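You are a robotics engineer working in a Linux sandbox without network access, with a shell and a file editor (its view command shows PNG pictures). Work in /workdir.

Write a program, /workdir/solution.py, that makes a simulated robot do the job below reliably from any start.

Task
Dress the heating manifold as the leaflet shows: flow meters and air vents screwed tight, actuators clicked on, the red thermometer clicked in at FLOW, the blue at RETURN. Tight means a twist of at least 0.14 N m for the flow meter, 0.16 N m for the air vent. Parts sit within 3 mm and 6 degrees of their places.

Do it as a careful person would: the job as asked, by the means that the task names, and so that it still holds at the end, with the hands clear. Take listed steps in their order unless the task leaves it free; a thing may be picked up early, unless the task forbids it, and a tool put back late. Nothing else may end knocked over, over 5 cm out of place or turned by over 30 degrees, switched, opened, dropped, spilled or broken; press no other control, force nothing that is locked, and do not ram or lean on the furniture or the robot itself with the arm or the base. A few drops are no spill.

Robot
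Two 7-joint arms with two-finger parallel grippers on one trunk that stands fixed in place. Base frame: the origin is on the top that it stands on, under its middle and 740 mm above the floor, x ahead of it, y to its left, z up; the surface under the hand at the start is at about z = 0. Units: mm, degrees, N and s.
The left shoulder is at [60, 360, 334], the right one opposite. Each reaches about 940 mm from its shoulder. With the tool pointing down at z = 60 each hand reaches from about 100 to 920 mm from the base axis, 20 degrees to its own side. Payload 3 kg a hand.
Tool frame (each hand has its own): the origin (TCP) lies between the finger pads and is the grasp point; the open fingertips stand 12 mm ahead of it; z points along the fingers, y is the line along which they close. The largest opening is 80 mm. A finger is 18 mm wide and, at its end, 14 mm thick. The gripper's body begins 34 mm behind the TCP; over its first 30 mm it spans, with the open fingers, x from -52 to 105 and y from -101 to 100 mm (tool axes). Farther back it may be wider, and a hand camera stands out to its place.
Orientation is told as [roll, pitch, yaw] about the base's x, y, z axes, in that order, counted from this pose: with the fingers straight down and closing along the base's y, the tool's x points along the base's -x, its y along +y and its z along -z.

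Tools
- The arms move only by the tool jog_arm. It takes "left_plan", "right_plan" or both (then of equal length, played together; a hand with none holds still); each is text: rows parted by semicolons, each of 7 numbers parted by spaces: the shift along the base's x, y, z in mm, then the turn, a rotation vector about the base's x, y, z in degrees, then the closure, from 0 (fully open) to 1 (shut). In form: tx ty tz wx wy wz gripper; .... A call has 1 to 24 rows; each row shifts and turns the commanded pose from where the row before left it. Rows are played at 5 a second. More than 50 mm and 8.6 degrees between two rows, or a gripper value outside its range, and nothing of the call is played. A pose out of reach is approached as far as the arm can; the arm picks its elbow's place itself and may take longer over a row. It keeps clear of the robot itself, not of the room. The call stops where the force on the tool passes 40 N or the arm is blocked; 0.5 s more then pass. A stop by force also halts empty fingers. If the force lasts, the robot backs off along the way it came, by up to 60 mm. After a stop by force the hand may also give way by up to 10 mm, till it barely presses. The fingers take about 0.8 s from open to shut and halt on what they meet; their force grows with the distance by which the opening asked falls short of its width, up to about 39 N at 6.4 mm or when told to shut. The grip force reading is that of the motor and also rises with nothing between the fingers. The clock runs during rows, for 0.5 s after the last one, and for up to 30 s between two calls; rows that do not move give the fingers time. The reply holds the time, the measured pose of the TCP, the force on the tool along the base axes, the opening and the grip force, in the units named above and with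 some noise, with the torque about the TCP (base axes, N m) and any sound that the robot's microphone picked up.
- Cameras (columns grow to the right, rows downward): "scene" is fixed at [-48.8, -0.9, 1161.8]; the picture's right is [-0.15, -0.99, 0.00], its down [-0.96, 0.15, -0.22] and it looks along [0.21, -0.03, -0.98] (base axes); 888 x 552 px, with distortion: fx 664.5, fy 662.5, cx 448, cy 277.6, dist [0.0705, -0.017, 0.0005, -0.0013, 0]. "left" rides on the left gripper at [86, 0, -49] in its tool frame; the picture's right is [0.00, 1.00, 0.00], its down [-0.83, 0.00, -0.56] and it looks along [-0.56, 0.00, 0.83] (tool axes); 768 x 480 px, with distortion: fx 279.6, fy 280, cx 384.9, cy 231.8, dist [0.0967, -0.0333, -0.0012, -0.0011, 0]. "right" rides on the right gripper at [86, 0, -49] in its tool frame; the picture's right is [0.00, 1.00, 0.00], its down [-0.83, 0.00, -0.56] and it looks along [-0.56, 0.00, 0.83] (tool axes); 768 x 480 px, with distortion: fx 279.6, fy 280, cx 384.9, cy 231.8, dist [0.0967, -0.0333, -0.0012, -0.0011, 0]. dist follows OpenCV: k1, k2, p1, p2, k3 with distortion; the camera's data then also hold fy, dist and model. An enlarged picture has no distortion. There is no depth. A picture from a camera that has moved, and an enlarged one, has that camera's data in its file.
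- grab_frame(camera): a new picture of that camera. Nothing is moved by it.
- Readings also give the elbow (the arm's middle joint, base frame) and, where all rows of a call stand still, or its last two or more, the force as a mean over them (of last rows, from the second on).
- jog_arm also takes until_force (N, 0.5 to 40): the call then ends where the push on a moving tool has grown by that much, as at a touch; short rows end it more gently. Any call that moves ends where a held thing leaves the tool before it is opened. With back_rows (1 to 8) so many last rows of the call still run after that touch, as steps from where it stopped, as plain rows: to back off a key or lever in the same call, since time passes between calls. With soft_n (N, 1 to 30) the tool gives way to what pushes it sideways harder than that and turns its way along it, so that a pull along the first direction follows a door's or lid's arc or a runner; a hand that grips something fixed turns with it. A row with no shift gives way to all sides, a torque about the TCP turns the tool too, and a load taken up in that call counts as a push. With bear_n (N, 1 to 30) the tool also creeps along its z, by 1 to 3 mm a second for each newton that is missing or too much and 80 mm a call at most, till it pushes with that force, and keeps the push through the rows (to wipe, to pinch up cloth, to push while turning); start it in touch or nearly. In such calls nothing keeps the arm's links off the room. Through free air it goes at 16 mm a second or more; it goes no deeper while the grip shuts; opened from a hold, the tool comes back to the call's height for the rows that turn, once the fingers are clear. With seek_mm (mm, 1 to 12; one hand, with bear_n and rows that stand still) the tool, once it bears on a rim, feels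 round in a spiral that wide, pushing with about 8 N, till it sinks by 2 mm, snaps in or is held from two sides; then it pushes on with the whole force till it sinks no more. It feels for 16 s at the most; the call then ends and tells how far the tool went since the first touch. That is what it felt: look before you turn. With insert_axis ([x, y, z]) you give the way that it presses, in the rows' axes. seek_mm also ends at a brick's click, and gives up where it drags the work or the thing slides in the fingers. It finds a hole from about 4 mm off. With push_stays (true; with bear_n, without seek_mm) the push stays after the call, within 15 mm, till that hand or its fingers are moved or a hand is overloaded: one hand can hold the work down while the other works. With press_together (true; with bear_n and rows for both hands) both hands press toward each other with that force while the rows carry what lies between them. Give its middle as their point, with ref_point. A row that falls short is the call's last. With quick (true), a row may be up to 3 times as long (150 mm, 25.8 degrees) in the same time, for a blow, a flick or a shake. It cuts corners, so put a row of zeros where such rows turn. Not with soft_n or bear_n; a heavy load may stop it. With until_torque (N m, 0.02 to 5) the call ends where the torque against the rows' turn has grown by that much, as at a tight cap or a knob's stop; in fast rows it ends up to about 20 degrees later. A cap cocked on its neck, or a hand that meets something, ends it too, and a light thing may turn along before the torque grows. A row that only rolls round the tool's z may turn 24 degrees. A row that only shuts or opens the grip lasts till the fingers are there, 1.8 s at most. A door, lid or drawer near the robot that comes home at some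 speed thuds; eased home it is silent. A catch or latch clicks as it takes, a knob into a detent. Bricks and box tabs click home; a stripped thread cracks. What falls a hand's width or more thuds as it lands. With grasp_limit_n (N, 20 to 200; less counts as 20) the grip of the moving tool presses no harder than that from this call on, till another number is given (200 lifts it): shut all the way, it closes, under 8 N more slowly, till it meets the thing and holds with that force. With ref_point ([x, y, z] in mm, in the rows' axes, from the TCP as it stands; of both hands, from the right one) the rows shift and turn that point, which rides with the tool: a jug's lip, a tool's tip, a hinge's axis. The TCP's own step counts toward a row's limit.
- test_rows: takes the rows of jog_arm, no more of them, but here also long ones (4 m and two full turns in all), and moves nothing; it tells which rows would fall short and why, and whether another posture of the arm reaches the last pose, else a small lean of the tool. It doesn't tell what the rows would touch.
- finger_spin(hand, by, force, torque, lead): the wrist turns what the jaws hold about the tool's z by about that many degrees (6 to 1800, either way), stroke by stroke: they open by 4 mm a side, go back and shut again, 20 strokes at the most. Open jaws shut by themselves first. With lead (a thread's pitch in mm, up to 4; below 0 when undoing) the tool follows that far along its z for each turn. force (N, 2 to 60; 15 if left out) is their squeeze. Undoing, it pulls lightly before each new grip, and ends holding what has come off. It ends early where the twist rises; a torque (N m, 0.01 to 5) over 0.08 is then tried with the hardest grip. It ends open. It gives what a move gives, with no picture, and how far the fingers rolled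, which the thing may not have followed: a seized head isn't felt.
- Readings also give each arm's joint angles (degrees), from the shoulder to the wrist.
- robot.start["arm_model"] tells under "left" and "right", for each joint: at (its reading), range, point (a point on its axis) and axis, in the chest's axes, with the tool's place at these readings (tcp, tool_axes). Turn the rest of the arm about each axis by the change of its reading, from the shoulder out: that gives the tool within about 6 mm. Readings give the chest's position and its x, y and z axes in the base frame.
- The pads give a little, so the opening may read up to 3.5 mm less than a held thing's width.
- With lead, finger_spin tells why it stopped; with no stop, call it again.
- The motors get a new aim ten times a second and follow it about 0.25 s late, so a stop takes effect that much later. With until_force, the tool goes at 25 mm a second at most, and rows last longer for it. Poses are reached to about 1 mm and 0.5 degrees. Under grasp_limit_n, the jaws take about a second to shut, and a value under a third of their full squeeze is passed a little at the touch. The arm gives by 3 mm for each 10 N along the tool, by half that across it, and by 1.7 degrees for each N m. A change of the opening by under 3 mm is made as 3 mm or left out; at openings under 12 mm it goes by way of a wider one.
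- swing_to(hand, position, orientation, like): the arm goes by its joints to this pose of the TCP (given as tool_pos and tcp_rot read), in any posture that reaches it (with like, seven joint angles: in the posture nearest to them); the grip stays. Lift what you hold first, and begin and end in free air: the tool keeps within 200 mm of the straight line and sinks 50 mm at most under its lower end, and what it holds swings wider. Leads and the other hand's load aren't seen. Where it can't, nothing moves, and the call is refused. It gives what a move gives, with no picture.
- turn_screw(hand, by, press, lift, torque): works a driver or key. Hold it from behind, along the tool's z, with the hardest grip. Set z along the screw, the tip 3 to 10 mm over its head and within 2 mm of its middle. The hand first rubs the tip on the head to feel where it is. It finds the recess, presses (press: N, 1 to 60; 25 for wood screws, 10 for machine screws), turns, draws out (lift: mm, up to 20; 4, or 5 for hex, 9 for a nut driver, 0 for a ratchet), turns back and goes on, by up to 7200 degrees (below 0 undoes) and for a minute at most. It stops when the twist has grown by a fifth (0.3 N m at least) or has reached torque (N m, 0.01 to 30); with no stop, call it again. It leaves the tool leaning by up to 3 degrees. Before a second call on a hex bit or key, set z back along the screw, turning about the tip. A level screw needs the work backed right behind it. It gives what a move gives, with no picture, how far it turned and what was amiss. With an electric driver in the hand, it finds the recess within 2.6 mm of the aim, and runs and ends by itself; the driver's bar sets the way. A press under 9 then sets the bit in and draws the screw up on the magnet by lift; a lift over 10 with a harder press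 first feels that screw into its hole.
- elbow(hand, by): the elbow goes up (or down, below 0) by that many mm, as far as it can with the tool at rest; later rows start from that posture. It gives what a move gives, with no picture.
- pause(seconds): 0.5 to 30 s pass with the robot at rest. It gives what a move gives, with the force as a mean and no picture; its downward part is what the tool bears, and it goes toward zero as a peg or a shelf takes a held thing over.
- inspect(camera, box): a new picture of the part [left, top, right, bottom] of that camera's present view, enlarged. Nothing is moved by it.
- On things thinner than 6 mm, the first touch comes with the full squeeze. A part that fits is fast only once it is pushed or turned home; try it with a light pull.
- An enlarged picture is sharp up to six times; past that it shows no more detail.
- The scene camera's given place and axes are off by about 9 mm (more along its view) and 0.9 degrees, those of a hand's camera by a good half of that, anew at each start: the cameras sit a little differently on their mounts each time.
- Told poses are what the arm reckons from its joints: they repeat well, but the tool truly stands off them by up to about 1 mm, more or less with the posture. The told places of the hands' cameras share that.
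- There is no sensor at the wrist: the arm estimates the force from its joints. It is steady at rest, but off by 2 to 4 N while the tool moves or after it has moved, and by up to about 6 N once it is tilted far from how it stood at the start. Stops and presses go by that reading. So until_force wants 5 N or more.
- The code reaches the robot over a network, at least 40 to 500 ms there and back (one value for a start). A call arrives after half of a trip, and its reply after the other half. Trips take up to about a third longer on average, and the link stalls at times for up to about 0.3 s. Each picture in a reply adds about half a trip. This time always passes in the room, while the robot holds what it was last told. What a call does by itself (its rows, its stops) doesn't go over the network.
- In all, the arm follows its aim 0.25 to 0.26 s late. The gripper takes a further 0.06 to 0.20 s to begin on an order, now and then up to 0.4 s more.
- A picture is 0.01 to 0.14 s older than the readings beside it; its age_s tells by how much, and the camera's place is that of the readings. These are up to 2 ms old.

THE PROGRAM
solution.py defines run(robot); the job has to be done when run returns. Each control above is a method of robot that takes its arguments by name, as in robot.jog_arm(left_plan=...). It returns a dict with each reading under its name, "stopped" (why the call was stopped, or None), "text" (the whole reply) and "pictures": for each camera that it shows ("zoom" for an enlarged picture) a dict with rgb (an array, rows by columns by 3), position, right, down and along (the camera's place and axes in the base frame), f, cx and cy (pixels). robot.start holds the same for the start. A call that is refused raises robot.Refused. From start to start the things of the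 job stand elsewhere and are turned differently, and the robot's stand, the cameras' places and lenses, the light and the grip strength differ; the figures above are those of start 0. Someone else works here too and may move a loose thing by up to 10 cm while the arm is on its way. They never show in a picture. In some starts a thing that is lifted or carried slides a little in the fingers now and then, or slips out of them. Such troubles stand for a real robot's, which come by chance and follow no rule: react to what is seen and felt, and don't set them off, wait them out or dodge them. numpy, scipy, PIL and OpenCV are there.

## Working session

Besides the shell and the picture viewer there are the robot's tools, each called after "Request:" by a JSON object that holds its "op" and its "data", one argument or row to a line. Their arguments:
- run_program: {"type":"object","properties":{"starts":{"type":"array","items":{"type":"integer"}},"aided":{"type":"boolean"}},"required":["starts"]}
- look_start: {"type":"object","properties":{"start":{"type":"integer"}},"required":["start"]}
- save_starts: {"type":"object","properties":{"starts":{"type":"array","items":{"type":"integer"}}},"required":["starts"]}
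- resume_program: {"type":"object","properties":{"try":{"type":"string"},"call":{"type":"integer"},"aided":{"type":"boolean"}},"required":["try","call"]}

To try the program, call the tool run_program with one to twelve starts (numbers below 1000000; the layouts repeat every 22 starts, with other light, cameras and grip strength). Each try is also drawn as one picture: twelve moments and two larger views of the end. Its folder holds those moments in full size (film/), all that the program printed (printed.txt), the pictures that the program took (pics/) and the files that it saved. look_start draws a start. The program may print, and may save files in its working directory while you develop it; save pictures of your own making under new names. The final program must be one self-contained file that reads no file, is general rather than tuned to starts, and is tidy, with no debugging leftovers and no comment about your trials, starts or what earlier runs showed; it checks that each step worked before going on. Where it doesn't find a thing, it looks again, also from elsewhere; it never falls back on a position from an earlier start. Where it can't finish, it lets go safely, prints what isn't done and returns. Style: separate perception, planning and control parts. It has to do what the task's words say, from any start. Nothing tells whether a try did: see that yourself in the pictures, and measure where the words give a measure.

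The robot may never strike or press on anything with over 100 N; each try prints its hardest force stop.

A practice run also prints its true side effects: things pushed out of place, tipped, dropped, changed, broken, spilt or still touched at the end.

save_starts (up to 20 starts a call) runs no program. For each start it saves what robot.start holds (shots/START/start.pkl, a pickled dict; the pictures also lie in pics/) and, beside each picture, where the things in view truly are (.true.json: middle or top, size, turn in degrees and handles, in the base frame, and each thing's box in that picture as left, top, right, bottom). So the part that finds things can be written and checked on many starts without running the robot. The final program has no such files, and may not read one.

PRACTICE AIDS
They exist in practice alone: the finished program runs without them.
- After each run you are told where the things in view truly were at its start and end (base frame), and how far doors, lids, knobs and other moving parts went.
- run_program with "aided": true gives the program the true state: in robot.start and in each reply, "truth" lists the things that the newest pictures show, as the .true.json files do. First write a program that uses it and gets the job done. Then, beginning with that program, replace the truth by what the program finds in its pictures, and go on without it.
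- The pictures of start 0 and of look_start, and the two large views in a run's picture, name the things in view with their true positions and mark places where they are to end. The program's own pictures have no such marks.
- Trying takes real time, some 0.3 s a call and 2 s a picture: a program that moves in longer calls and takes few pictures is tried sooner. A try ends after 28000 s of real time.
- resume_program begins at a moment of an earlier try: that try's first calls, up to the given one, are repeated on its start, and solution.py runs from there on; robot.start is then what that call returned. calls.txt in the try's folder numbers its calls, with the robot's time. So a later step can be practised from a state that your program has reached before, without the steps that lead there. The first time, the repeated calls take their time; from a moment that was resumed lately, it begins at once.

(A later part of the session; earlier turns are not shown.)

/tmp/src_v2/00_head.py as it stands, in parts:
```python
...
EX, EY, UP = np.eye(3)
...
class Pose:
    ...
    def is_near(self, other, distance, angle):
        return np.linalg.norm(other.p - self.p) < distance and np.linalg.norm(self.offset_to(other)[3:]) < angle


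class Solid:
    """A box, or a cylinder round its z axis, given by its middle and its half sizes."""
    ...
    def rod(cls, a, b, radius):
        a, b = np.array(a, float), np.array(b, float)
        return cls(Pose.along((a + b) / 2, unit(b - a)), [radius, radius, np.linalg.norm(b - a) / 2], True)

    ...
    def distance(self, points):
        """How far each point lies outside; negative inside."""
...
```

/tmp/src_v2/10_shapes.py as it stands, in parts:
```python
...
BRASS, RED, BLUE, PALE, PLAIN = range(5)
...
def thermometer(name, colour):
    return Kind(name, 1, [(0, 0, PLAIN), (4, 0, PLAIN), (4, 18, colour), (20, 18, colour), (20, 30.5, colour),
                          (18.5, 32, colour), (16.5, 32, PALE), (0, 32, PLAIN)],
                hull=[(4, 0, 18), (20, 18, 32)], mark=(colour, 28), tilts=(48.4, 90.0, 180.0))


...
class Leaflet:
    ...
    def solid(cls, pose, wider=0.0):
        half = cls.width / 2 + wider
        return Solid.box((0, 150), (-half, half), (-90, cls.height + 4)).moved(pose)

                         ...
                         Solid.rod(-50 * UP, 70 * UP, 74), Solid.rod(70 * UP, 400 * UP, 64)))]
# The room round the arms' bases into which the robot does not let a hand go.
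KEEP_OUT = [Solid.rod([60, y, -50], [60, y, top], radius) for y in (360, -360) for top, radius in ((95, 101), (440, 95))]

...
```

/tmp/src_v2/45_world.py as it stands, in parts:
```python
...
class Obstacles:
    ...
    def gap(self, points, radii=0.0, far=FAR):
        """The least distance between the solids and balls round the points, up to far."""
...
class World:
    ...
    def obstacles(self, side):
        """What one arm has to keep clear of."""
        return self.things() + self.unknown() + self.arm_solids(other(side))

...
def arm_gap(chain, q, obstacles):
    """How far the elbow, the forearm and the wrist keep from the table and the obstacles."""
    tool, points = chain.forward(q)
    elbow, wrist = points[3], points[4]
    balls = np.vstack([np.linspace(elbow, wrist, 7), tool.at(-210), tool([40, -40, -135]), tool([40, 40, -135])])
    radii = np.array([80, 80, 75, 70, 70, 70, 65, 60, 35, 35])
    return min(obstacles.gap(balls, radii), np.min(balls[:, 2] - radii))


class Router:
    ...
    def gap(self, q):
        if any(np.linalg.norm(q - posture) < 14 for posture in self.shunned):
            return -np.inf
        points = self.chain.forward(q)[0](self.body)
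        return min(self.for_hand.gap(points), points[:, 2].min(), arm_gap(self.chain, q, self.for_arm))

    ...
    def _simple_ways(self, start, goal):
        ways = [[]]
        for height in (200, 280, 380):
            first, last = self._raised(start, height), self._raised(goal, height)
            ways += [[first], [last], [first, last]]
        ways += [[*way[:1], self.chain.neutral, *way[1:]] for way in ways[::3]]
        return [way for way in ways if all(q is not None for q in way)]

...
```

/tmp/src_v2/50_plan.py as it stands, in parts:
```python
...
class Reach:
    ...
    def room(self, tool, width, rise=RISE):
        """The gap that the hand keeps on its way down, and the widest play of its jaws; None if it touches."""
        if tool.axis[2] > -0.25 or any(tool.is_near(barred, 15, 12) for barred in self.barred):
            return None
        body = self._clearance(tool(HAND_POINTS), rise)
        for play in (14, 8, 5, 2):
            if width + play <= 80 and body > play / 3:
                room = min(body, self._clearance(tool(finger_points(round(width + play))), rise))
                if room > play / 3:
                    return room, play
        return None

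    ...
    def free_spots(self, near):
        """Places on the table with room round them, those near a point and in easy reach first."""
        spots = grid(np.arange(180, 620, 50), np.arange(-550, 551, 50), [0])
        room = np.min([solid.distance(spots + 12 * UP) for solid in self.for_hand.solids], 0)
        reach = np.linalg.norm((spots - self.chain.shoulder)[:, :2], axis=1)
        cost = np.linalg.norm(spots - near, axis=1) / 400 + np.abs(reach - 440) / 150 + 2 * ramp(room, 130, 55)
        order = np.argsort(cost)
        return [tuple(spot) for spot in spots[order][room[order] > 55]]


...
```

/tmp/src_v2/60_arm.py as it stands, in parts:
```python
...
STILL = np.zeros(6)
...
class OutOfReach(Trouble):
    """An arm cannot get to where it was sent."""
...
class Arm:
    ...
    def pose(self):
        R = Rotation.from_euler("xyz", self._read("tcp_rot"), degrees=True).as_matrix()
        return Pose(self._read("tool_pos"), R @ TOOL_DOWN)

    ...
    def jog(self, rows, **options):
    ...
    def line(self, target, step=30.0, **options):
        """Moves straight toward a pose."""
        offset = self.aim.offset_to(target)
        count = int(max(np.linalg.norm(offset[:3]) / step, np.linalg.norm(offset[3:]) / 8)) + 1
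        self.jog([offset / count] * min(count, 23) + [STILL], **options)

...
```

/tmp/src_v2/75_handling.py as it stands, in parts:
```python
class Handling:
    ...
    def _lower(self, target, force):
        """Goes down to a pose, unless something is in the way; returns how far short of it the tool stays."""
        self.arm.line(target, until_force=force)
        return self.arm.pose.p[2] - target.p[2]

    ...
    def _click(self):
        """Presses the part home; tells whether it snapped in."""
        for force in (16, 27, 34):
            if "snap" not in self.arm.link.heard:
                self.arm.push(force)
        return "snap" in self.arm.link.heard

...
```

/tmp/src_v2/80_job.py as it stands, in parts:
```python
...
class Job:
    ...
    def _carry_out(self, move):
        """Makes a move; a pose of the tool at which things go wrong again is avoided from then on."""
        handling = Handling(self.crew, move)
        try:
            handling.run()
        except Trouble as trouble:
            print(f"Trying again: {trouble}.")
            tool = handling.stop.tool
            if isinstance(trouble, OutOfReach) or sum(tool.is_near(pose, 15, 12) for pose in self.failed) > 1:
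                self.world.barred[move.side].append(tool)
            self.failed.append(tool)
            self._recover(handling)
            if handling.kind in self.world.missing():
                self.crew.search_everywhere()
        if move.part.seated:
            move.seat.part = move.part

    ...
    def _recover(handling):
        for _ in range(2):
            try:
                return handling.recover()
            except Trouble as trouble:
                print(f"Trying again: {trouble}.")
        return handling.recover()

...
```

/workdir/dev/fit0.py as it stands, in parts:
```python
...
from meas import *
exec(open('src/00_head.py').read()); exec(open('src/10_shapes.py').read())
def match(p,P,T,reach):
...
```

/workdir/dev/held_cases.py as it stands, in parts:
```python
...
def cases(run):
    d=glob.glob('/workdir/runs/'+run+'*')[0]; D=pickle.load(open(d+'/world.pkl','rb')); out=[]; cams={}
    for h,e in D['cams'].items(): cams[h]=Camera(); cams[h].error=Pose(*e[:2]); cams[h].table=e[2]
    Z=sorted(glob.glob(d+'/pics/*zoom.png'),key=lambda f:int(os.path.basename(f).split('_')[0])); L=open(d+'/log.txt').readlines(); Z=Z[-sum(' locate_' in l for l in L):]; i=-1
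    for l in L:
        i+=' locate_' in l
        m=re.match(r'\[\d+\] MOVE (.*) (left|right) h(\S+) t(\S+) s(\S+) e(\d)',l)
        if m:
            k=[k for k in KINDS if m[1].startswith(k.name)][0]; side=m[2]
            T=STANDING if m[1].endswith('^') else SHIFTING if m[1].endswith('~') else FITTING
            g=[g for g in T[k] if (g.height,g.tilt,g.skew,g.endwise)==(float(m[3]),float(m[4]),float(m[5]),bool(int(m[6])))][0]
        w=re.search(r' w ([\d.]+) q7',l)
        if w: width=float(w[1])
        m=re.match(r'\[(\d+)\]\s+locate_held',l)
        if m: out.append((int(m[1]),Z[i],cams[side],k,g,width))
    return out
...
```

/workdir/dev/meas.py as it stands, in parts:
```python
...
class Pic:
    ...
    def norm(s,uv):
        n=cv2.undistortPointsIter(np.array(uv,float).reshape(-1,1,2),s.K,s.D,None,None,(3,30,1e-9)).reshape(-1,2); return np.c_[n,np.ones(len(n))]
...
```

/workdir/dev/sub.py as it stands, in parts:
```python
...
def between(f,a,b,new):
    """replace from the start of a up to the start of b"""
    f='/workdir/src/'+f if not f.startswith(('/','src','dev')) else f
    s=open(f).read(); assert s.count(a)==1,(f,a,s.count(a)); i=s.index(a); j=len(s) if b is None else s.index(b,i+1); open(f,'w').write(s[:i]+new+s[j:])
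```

View /workdir/start0/pics/000_scene.png

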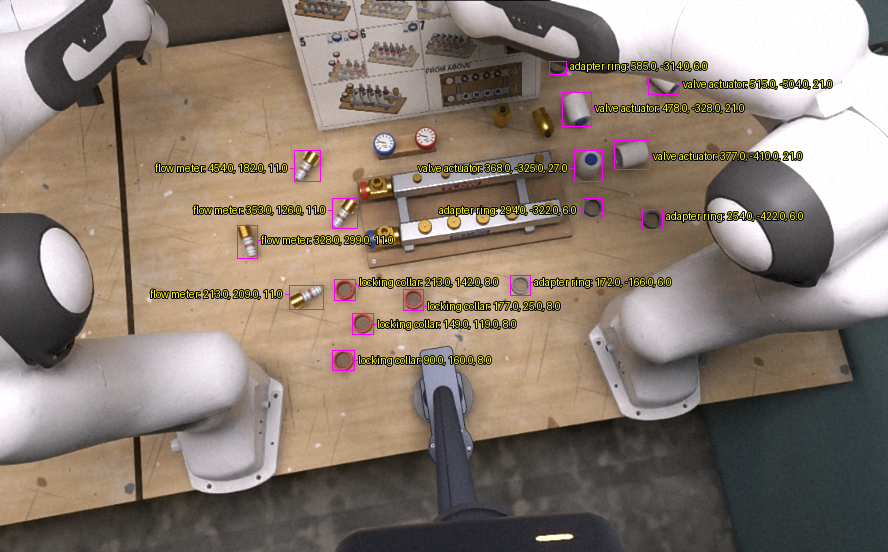

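```bash
cd /workdir && grep -ho "stopped: .*" runs/03*/log.txt runs/02[678]*/log.txt | sed -E 's/[0-9.-]+/N/g' | cut -c1-170 | sort | uniq -c | sort -rn | head -30; grep -ho "heard.*" runs/03*/log.txt runs/02[678]*/log.txt | sed -E 's/[0-9.-]+/N/g' | cut -c1-100 | sort | uniq -c | sort -rn | head; dev/L 035_start26 126 150 220
```

```text
     42 stopped: the twist at the wrist rose to the torque asked for
     20 stopped: it has come off its thread and is still held
     15 stopped: it turns too hard, or the strokes slip, at about N N m
      3 stopped: the wrist has no room to roll
     16 heard: snap
      1 heard: thud | hardest press of base, trunk or arm so far: N N | stopped (left hand): the held thing 
      1 heard: snap | hardest press of base, trunk or arm so far: N N
[126]   locate_guide d=[0.  0.2 0. ]
[127] * jog_arm r {'until_force': 16} t=256 [375.2 -66.6 126.2] F [-0.8 -0.6  0. ] w 15.3 q7 19.1 T -0.02 
[128]   jog_arm r  t=258 [375.1 -66.6 126.3] F [-0.8 -0.6  0. ] w 15.3 q7 19.1 T -0.02 
[129] * jog_arm r {'bear_n': 8} t=261 [375.1 -65.7 115. ] F [-4.7 -1.3  8.6] w 15.3 q7 19.2 T 0.03 
[130]   jog_arm r  t=263 [375.1 -65.8 115. ] F [ 0.1 -1.3  0.1] w 26.3 q7 19.2 T 0.06 
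[131]   jog_arm r  t=264 [376.  -66.5 112.2] F [-0.6 -0.6 -0.4] w 26.3 q7 18.0 T 0.05 
[132]   jog_arm r  t=266 [376.5 -66.  115.3] F [-0.5 -0.4 -0.2] w 26.3 q7 18.8 T -0.01 
[135]   jog_arm r  t=267 [376.5 -66.  115.3] F [-0.6 -0.6 -0.4] w 26.3 q7 18.8 T 0.0 
[136] * finger_spin r {'by': 1028, 'force': 15, 'lead': 1.5} t=328 [375.1 -65.8 111.8] F [ 1.4 -0.7 -1.5] w 25.5 q7 102.2 T 0.02 fingers rolled: 980.0 | strokes: 6
[137] * finger_spin r {'by': 480, 'force': 15, 'lead': 1.5, 'torque': 0.25} t=354 [375.6 -65.7 111.4] F [ 0.5 -0.2 -1.4] w 25.5 q7 29.8 T -0.08 fingers rolled: 85.0 | strokes: 3 | stopped: it turns too hard, or the strok
[138]   jog_arm r  t=356 [375.6 -65.7 111.4] F [ 0.3 -0.1 -1.4] w 25.5 q7 29.8 T -0.07 
[139]   jog_arm r  t=357 [375.6 -65.7 110.4] F [ 0.3 -0.1 -0.7] w 25.5 q7 29.9 T -0.07 
[142]   jog_arm r  t=359 [375.6 -65.7 110.5] F [ 0.2 -0.1 -0.9] w 25.5 q7 29.9 T -0.06 
[143]   jog_arm r  t=361 [375.5 -65.6 110.2] F [ 0.9 -0.3  0.1] w 25.5 q7 -9.0 T -0.03 
[144] * jog_arm r {'grasp_limit_n': 200} t=362 [375.4 -65.5 110.3] F [ 0.1  0.1 -0.2] w 15.4 q7 -8.9 T -0.05 
[145]   jog_arm r  t=364 [376.2 -66.2 110.3] F [ 1.  -2.1  1.4] w 15.3 q7 68.8 T -0.1 
[146]   jog_arm r  t=366 [375.7 -65.7 110.3] F [-0.1 -0.2  1.2] w 26.3 q7 68.9 T -0.13 
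[147]   jog_arm r  t=368 [375.6 -65.7 110.5] F [-0.3 -1.2 -0.5] w 26.3 q7 -9.0 T -0.15 
[148] * jog_arm r {'grasp_limit_n': 200} t=370 [375.4 -65.5 110.5] F [-1.5 -0.4 -0.4] w 15.4 q7 -9.0 T -0.11 
[149]   jog_arm r  t=372 [375.7 -66.1 110.5] F [-0.4 -1.3 -1.1] w 15.3 q7 69.1 T 0.05 
[150]   jog_arm r  t=373 [375.7 -66.1 110.4] F [-0.3 -0.9 -1. ] w 26.3 q7 69.1 T -0.09 
```

```bash
cd /workdir && grep -ho "stopped (.*" runs/03*/log.txt runs/02[678]*/log.txt | sed -E 's/[0-9.-]+/N/g; s/left|right/X/g' | cut -c1-210 | sort | uniq -c | sort -rn | head -30; grep -h "robot's body" runs/035*/log.txt | head -3 | cut -c1-520; grep -h "finger_spin" runs/02[678]*/log.txt runs/035*/log.txt | grep -v "'by': -" | sed -E 's/.*finger_spin . //; s/t=.*T [-0-9.]+//' | cut -c1-170 | head -60
```

```text
      9 stopped (X hand): the force on the tool passed its limit at N N (the readings are from after the stop); the commanded pose is now the measured one
      5 stopped (X hand): the arm was blocked; the commanded pose is now the measured one
      4 stopped (X hand): the held thing X the tool; the commanded pose is now the measured one
      3 stopped (X hand): the arm was blocked (hand on something outside); the commanded pose is now the measured one
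[59] * jog_arm l {'until_force': 8} t=113 [ 219.6 -373.7   49.6] F [ 0.7  2.1 -1.5] w 77.0 q7 50.4 T -0.22 left hand out of reach, approached as far as the arm can: row 2 (row 2: the arm would meet the robot's body; short by 13.0 mm and 0.0 degrees)
[268] * jog_arm r  t=557 [423.4 252.9  84.2] F [-0.9  2.4  0.2] w 15.0 q7 -45.2 T 0.03 right hand out of reach, approached as far as the arm can: row 2 (row 2: the arm would meet the robot's body; short by 15.0 mm and 0.0 degrees)
[269] * jog_arm r  t=558 [423.4 252.9  84.3] F [-0.7  2.3  0.1] w 15.0 q7 -45.2 T 0.04 right hand out of reach, approached as far as the arm can: row 1 (row 1: the arm would meet the robot's body; short by 15.0 mm and 0.0 degrees)
{'by': 942, 'force': 15, 'lead': 1.5} t=271 [375.1 -15.3 110.9] F [1.  0.5 1. ] w 25.6 q7 85.4 head pan, tilt: [-2.4, 65.3] | fingers rolled: 942.0 | strokes: 6
{'by': 480, 'force': 15, 'lead': 1.5, 'torque': 0.25} t=303 [375.4 -15.  110.1] F [-0.4  0.9  0.4] w 25.6 q7 24.6 head pan, tilt: [-2.4, 65.3] | fingers rolled: 116.0 | s
{'by': 994, 'force': 15, 'lead': 1.5} t=444 [374.7 -65.  111.9] F [1.3 1.5 1.7] w 25.6 q7 -156.8 head pan, tilt: [-2.4, 65.3] | fingers rolled: 994.0 | strokes: 7
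{'by': 480, 'force': 15, 'lead': 1.5, 'torque': 0.25} t=477 [375.3 -64.9 113.1] F [-1.   2.7 -0.7] w 25.6 q7 -82.7 head pan, tilt: [-2.4, 65.3] | fingers rolled: 79.0 | s
{'by': 841, 'force': 15, 'lead': 1.5} t=635 [ 375.  -115.   109.9] F [ 0.5  1.8 -0.8] w 25.6 q7 -61.1 head pan, tilt: [-2.4, 65.3] | fingers rolled: 841.0 | strokes: 7
{'by': 480, 'force': 15, 'lead': 1.5, 'torque': 0.25} t=661 [ 374.9 -115.2  108.4] F [-0.8  2.2  0.3] w 25.2 q7 13.1 head pan, tilt: [-2.4, 65.3] | fingers rolled: 252.0 
{'by': 921, 'force': 15, 'lead': 1.5} t=892 [ 375.3 -164.8  110.6] F [-0.1  0.7  0.2] w 25.6 q7 12.4 head pan, tilt: [-2.4, 65.3] | fingers rolled: 921.0 | strokes: 7
{'by': 480, 'force': 15, 'lead': 1.5, 'torque': 0.25} t=924 [ 375.  -165.4  109.4] F [ 0.3  0.5 -1. ] w 25.4 q7 -3.4 head pan, tilt: [-2.4, 65.3] | fingers rolled: 162.0 
{'by': 1100, 'force': 15, 'lead': 1.5} t=1038 [ 375.1 -230.5  104.4] F [0.1 0.8 1.4] w 48.4 q7 -195.1 head pan, tilt: [-2.4, 65.3] | fingers rolled: 1030.0 | strokes: 7
{'by': 480, 'force': 15, 'lead': 1.5, 'torque': 0.25} t=1064 [ 374.8 -230.9  103.9] F [-0.3  0.8  0.8] w 48.4 q7 -30.8 head pan, tilt: [-2.4, 65.3] | fingers rolled: 47.0
{'by': 1162, 'force': 15, 'lead': 1.5} t=1225 [ 284.7 -230.5  105.7] F [-0.8  2.7 -0.1] w 48.4 q7 -192.8 head pan, tilt: [-2.4, 65.3] | fingers rolled: 990.0 | strokes: 7
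{'by': 480, 'force': 15, 'lead': 1.5, 'torque': 0.25} t=1259 [ 285.  -229.9  105.7] F [-0.6  0.8  0. ] w 48.4 q7 -9.1 head pan, tilt: [-2.4, 65.3] | fingers rolled: 87.0 
{'by': 970, 'force': 15, 'lead': 1.5} t=210 [325.8 -64.8 110. ] F [ 0.9 -0.4 -0.8] w 25.6 q7 -62.9 fingers rolled: 970.0 | strokes: 7
{'by': 480, 'force': 15, 'lead': 1.5, 'torque': 0.25} t=226 [326.1 -64.9 109.6] F [ 0.1 -0.9 -2. ] w 25.6 q7 76.7 fingers rolled: 120.0 | strokes: 3 | stopped: it turns t
{'by': 917, 'force': 15, 'lead': 1.5} t=380 [ 325.6 -114.9  111. ] F [-0.9 -0.4 -1.6] w 25.6 q7 17.9 fingers rolled: 917.0 | strokes: 7
{'by': 480, 'force': 15, 'lead': 1.5, 'torque': 0.25} t=406 [ 326.1 -114.4  110.4] F [-0.6 -1.  -0.8] w 25.6 q7 2.0 fingers rolled: 162.0 | strokes: 3 | stopped: the twis
{'by': 840, 'force': 15, 'lead': 1.5} t=559 [ 324.6 -163.7  109.8] F [ 2.1 -0.7  0.1] w 25.6 q7 -170.8 fingers rolled: 840.0 | strokes: 6
{'by': 480, 'force': 15, 'lead': 1.5, 'torque': 0.25} t=605 [ 324.9 -164.1  108.3] F [ 2.1 -0.5 -1.9] w 25.6 q7 -42.5 fingers rolled: 391.0 | strokes: 5 | stopped: the tw
{'by': 835, 'force': 15, 'lead': 1.5} t=836 [ 324.7 -213.9  109.4] F [ 2.   0.2 -1. ] w 25.6 q7 -164.9 fingers rolled: 835.0 | strokes: 6
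{'by': 480, 'force': 15, 'lead': 1.5, 'torque': 0.25} t=870 [ 325.1 -214.4  107.1] F [1.7 1.9 0.9] w 25.6 q7 -64.7 fingers rolled: 239.0 | strokes: 4 | stopped: the twist
{'by': 810, 'force': 15, 'lead': 1.5} t=974 [ 324.8 -279.1  103.6] F [ 2.  -1.5 -0.8] w 48.6 q7 -154.1 fingers rolled: 810.0 | strokes: 6
{'by': 480, 'force': 15, 'lead': 1.5, 'torque': 0.25} t=1010 [ 325.1 -279.6  103.1] F [ 2.3  0.5 -2.2] w 48.6 q7 -21.6 fingers rolled: 248.0 | strokes: 4 | stopped: the t
{'by': 856, 'force': 15, 'lead': 1.5} t=1063 [ 235.1 -279.2  107.8] F [ 3.  -0.2 -0.2] w 31.7 q7 -127.7 fingers rolled: 0.0 | strokes: 0 | stopped: the wrist has no room 
{'by': 480, 'force': 15, 'lead': 1.5, 'torque': 0.25} t=1066 [ 235.1 -279.2  107.8] F [ 3.  -0.4 -0.2] w 31.7 q7 -127.7 fingers rolled: 0.0 | strokes: 0 | stopped: the wr
{'by': 480, 'force': 15, 'lead': 1.5, 'torque': 0.25} t=1068 [ 235.1 -279.2  107.8] F [ 3.1 -0.3 -0.1] w 31.7 q7 -127.7 fingers rolled: 0.0 | strokes: 0 | stopped: the wr
{'by': 927, 'force': 15, 'lead': 1.5} t=350 [375.3 135.1 111. ] F [-0.3 -1.2  0.4] w 25.7 q7 67.4 fingers rolled: 927.0 | strokes: 7
{'by': 480, 'force': 15, 'lead': 1.5, 'torque': 0.25} t=394 [375.1 135.1 110.8] F [ 0.4  0.2 -1.1] w 25.4 q7 5.2 fingers rolled: 270.0 | strokes: 5 | stopped: it turns to
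{'by': 889, 'force': 15, 'lead': 1.5} t=503 [374.6  84.7 110.5] F [ 0.2  0.6 -0.3] w 25.6 q7 -83.5 fingers rolled: 889.0 | strokes: 7
{'by': 480, 'force': 15, 'lead': 1.5, 'torque': 0.25} t=537 [375.3  85.1 109.5] F [ 0.9  0.7 -0.1] w 25.4 q7 -126.7 fingers rolled: 217.0 | strokes: 5 | stopped: the twis
{'by': 907, 'force': 15, 'lead': 1.5} t=653 [375.   35.1 110.8] F [-2.  -0.5  0.8] w 25.6 q7 13.9 fingers rolled: 907.0 | strokes: 7
{'by': 480, 'force': 15, 'lead': 1.5, 'torque': 0.25} t=689 [376.3  34.9 109.4] F [-0.2 -2.3  0.6] w 25.4 q7 42.4 fingers rolled: 175.0 | strokes: 5 | stopped: the twist 
{'by': 950, 'force': 15, 'lead': 1.5} t=884 [374.5 -15.1 111. ] F [-0.1 -0.4 -2.5] w 25.6 q7 -122.6 fingers rolled: 950.0 | strokes: 7
{'by': 480, 'force': 15, 'lead': 1.5, 'torque': 0.25} t=919 [373.9 -14.4 110.3] F [-0.5  0.4 -0.6] w 25.4 q7 -146.1 fingers rolled: 196.0 | strokes: 5 | stopped: the twis
{'by': 994, 'force': 15, 'lead': 1.5} t=1042 [374.1 -79.8 102.7] F [-0.6  0.2 -0.8] w 48.4 q7 -164.4 fingers rolled: 994.0 | strokes: 7
{'by': 480, 'force': 15, 'lead': 1.5, 'torque': 0.25} t=1066 [374.8 -80.  102.7] F [-0.6  0.6 -1.3] w 48.4 q7 -31.4 fingers rolled: 69.0 | strokes: 3 | stopped: the twist
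{'by': 919, 'force': 15, 'lead': 1.5} t=1179 [284.8 -80.1 104.3] F [-0.9  0.8 -0.6] w 48.6 q7 35.5 fingers rolled: 919.0 | strokes: 6
{'by': 480, 'force': 15, 'lead': 1.5, 'torque': 0.25} t=1206 [284.8 -79.8 103.6] F [-1.1  0.3  0.5] w 48.4 q7 -32.6 fingers rolled: 141.0 | strokes: 3 | stopped: the twis
{'by': 1028, 'force': 15, 'lead': 1.5}  fingers rolled: 980.0 | strokes: 6
{'by': 480, 'force': 15, 'lead': 1.5, 'torque': 0.25}  fingers rolled: 85.0 | strokes: 3 | stopped: it turns too hard, or the strokes slip, at about 0.20 N m
{'by': 991, 'force': 15, 'lead': 1.5}  fingers rolled: 980.0 | strokes: 6
{'by': 480, 'force': 15, 'lead': 1.5, 'torque': 0.25}  fingers rolled: 85.0 | strokes: 3 | stopped: it turns too hard, or the strokes slip, at about 0.21 N m
{'by': 1014, 'force': 15, 'lead': 1.5}  fingers rolled: 1000.0 | strokes: 7
{'by': 480, 'force': 15, 'lead': 1.5, 'torque': 0.25}  fingers rolled: 184.0 | strokes: 4 | stopped: the twist at the wrist rose to the torque asked for
{'by': 1014, 'force': 15, 'lead': 1.5}  fingers rolled: 1014.0 | strokes: 7
{'by': 480, 'force': 15, 'lead': 1.5, 'torque': 0.25}  fingers rolled: 194.0 | strokes: 4 | stopped: the twist at the wrist rose to the torque asked for
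{'by': 926, 'force': 15, 'lead': 1.5}  fingers rolled: 926.0 | strokes: 7
{'by': 480, 'force': 15, 'lead': 1.5, 'torque': 0.25}  fingers rolled: 155.0 | strokes: 4 | stopped: it turns too hard, or the strokes slip, at about 0.20 N m
{'by': 1007, 'force': 15, 'lead': 1.5}  fingers rolled: 1007.0 | strokes: 7
{'by': 480, 'force': 15, 'lead': 1.5, 'torque': 0.25}  fingers rolled: 205.0 | strokes: 4 | stopped: the twist at the wrist rose to the torque asked for
{'by': 961, 'force': 15, 'lead': 1.5}  fingers rolled: 961.0 | strokes: 7
{'by': 480, 'force': 15, 'lead': 1.5, 'torque': 0.25}  fingers rolled: 126.0 | strokes: 4 | stopped: the twist at the wrist rose to the torque asked for
{'by': 949, 'force': 15, 'lead': 1.5}  fingers rolled: 949.0 | strokes: 7
{'by': 480, 'force': 15, 'lead': 1.5, 'torque': 0.25}  fingers rolled: 80.0 | strokes: 3 | stopped: it turns too hard, or the strokes slip, at about 0.22 N m
{'by': 897, 'force': 15, 'lead': 1.5}  fingers rolled: 897.0 | strokes: 7
{'by': 480, 'force': 15, 'lead': 1.5, 'torque': 0.25}  fingers rolled: 165.0 | strokes: 4 | stopped: the twist at the wrist rose to the torque asked for
{'by': 891, 'force': 15, 'lead': 1.5}  fingers rolled: 891.0 | strokes: 7
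{'by': 480, 'force': 15, 'lead': 1.5, 'torque': 0.25}  fingers rolled: 185.0 | strokes: 4 | stopped: the twist at the wrist rose to the torque asked for
{'by': 942, 'force': 15, 'lead': 1.5}  fingers rolled: 942.0 | strokes: 7
{'by': 480, 'force': 15, 'lead': 1.5, 'torque': 0.25}  fingers rolled: 132.0 | strokes: 3 | stopped: it turns too hard, or the strokes slip, at about 0.20 N m
{'by': 969, 'force': 15, 'lead': 1.5}  fingers rolled: 969.0 | strokes: 7
```

```bash
cd /workdir && cat > /tmp/e1.py <<'EOF'
import sys; sys.path.insert(0,'dev'); from sub import *
# A
sub('45_world.py',"return [way for way in ways if all(q is not None for q in way)]","return (way for way in ways if all(q is not None and self.gap(q) >= self.GAP for q in way))")
# B
sub('45_world.py','''    """How far the elbow, the forearm and the wrist keep from the table and the obstacles."""''','''    """How far the elbow, the forearm and the wrist keep from the table, the robot's trunk and the obstacles."""''')
sub('45_world.py',"    return min(obstacles.gap(balls, radii), np.min(balls[:, 2] - radii))","    return min(obstacles.gap(balls, radii), np.min(balls[:, 2] - radii), np.min(TRUNK.distance(balls[:3]) - radii[:3]))")
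sub('10_shapes.py','''# The room round the arms' bases into which the robot does not let a hand go.
''','''# The room into which the robot does not let an elbow go, and that round the arms' bases which it bars to a hand.
TRUNK = Solid.rod(200 * UP, 1300 * UP, 76)
''')
sub('50_plan.py',"any(tool.is_near(barred, 15, 12) for barred in self.barred)","any(tool.is_near(barred, 15, angle) for barred, angle in self.barred)")
sub('50_plan.py',"        room = np.min([solid.distance(spots + 12 * UP) for solid in self.for_hand.solids], 0)\n","""        room = np.min([solid.distance(spots + 12 * UP) for solid in self.for_hand.solids]
                      + [np.linalg.norm((spots - tool.p)[:, :2], axis=1) for tool, _ in self.barred], 0)
""")
between('80_job.py',"            if isinstance(trouble, OutOfReach) or sum","            self._recover(handling)",'''            repeats = sum(np.linalg.norm(tool.p - place) < 15 for place in self.failed)
            if isinstance(trouble, OutOfReach) or repeats > 1:
                self.world.barred[move.side].append((tool, 12 * max(repeats, 1)))
            self.failed.append(tool.p)
''')
sub('60_arm.py',"        self.jog([offset / count] * min(count, 23) + [STILL], **options)","        return self.jog([offset / count] * min(count, 23) + [STILL], **options)")
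sub('75_handling.py','''        self.arm.line(target, until_force=force)
        return self.arm.pose.p[2] - target.p[2]''','''        reply = self.arm.line(target, until_force=force)
        if "out of reach" in reply["text"] and not reply["stopped"] and not self.arm.pose.is_near(target, 2.5, 2):
            raise OutOfReach(f"the {self.arm.side} arm does not get down to its place")
        return self.arm.pose.p[2] - target.p[2]''')
# C
sub('10_shapes.py',"[(0, 0, PLAIN), (4, 0, PLAIN), (4, 18, colour)","[(0, 0, PLAIN), (4, 0, PALE), (4, 18, colour)")
sub('75_handling.py',"for force in (16, 27, 34):","for force in (16, 24, 30, 30):")
EOF
python3 /tmp/e1.py; sed -n 1,5p runs/035_start26/calls.txt; grep -n "hook" runs/035*/log.txt | head -30 | cut -c1-200
```

```text
1 3.6 s swing_to
2 5.7 s swing_to
3 7.5 s jog_arm
4 7.8 s grab_frame
5 9.7 s swing_to
runs/035_start26/log.txt:32:[50] MOVE adapter ring ^ left hook [ 181.6 -341.1    5.5] tilt 0 -> [ 259.5 -386.1    5.5] cost 3.8 1.6 cpu 59
runs/035_start26/log.txt:76:[90] MOVE adapter ring ^ left hook [ 180.2 -339.2    5.5] tilt 0 -> [ 180.2 -399.2    5.5] cost 1.5 1.7 cpu 77
runs/035_start27/log.txt:1573:[1548] MOVE actuator ~ right hook [ 483.8 -229.2   26.5] tilt 180 -> [ 438.8 -307.1   26.5] cost 0.6 0.7 cpu 159
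runs/035_start27/log.txt:1593:[1568] MOVE actuator ~ right hook [ 484.6 -228.9   26.5] tilt 180 -> [ 439.6 -306.8   26.5] cost 0.6 0.7 cpu 168
runs/035_start27/log.txt:1609:[1584] MOVE actuator ~ right hook [ 484.5 -229.1   26.5] tilt 180 -> [ 439.5 -307.    26.5] cost 0.6 0.7 cpu 177
runs/035_start27/log.txt:1625:[1600] MOVE actuator ~ right hook [ 484.5 -229.1   26.5] tilt 180 -> [ 439.5 -307.1   26.5] cost 0.6 0.7 cpu 186
runs/035_start27/log.txt:1641:[1616] MOVE actuator ~ right hook [ 484.3 -229.3   26.5] tilt 180 -> [ 439.3 -307.2   26.5] cost 0.6 0.7 cpu 195
runs/035_start27/log.txt:1657:[1632] MOVE actuator ~ right hook [ 484.4 -229.4   26.5] tilt 180 -> [ 439.4 -307.3   26.5] cost 0.6 0.7 cpu 204
runs/035_start27/log.txt:1673:[1648] MOVE actuator ~ right hook [ 484.1 -229.6   26.5] tilt 180 -> [ 439.1 -307.6   26.5] cost 0.6 0.7 cpu 213
runs/035_start27/log.txt:1689:[1664] MOVE actuator ~ right hook [ 484.4 -229.6   26.5] tilt 180 -> [ 439.4 -307.5   26.5] cost 0.6 0.7 cpu 222
runs/035_start27/log.txt:1705:[1680] MOVE actuator ~ right hook [ 484.2 -229.9   26.5] tilt 180 -> [ 439.2 -307.8   26.5] cost 0.6 0.6 cpu 231
runs/035_start27/log.txt:1721:[1696] MOVE actuator ~ right hook [ 484.  -229.8   26.5] tilt 180 -> [ 439.  -307.8   26.5] cost 0.6 0.7 cpu 240
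runs/035_start27/log.txt:1737:[1712] MOVE actuator ~ right hook [ 484.  -230.    26.5] tilt 180 -> [ 439.  -308.    26.5] cost 0.6 0.6 cpu 249
runs/035_start27/log.txt:1753:[1728] MOVE actuator ~ right hook [ 484.3 -229.7   26.5] tilt 180 -> [ 439.3 -307.6   26.5] cost 0.6 0.6 cpu 258
runs/035_start27/log.txt:1769:[1744] MOVE actuator ~ right hook [ 484.2 -229.8   26.5] tilt 180 -> [ 439.2 -307.7   26.5] cost 0.6 0.6 cpu 268
runs/035_start27/log.txt:1785:[1760] MOVE actuator ~ right hook [ 484.3 -229.8   26.5] tilt 180 -> [ 439.3 -307.7   26.5] cost 0.6 0.6 cpu 277
runs/035_start27/log.txt:1801:[1776] MOVE actuator ~ right hook [ 484.4 -229.7   26.5] tilt 180 -> [ 439.4 -307.6   26.5] cost 0.6 0.6 cpu 287
runs/035_start27/log.txt:1817:[1792] MOVE actuator ~ right hook [ 484.7 -229.8   26.5] tilt 180 -> [ 439.7 -307.7   26.5] cost 0.6 0.6 cpu 296
runs/035_start27/log.txt:1833:[1808] MOVE actuator ~ left hook [ 484.6 -229.7   26.5] tilt 180 -> [ 439.6 -307.7   26.5] cost 0.6 0.6 cpu 305
runs/035_start27/log.txt:1853:[1828] MOVE actuator ~ right hook [ 483.4 -230.    26.5] tilt 180 -> [ 438.4 -308.    26.5] cost 0.6 0.6 cpu 314
runs/035_start35/log.txt:33:[51] MOVE adapter ring ^ left hook [ 181.5 -285.7    5.5] tilt 0 -> [ 181.5 -225.7    5.5] cost 1.2 0.8 cpu 55
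runs/035_start35/log.txt:58:[70] MOVE adapter ring ^ left hook [ 184.3 -270.5    5.5] tilt 0 -> [ 184.3 -235.5    5.5] cost 0.8 0.8 cpu 65
```

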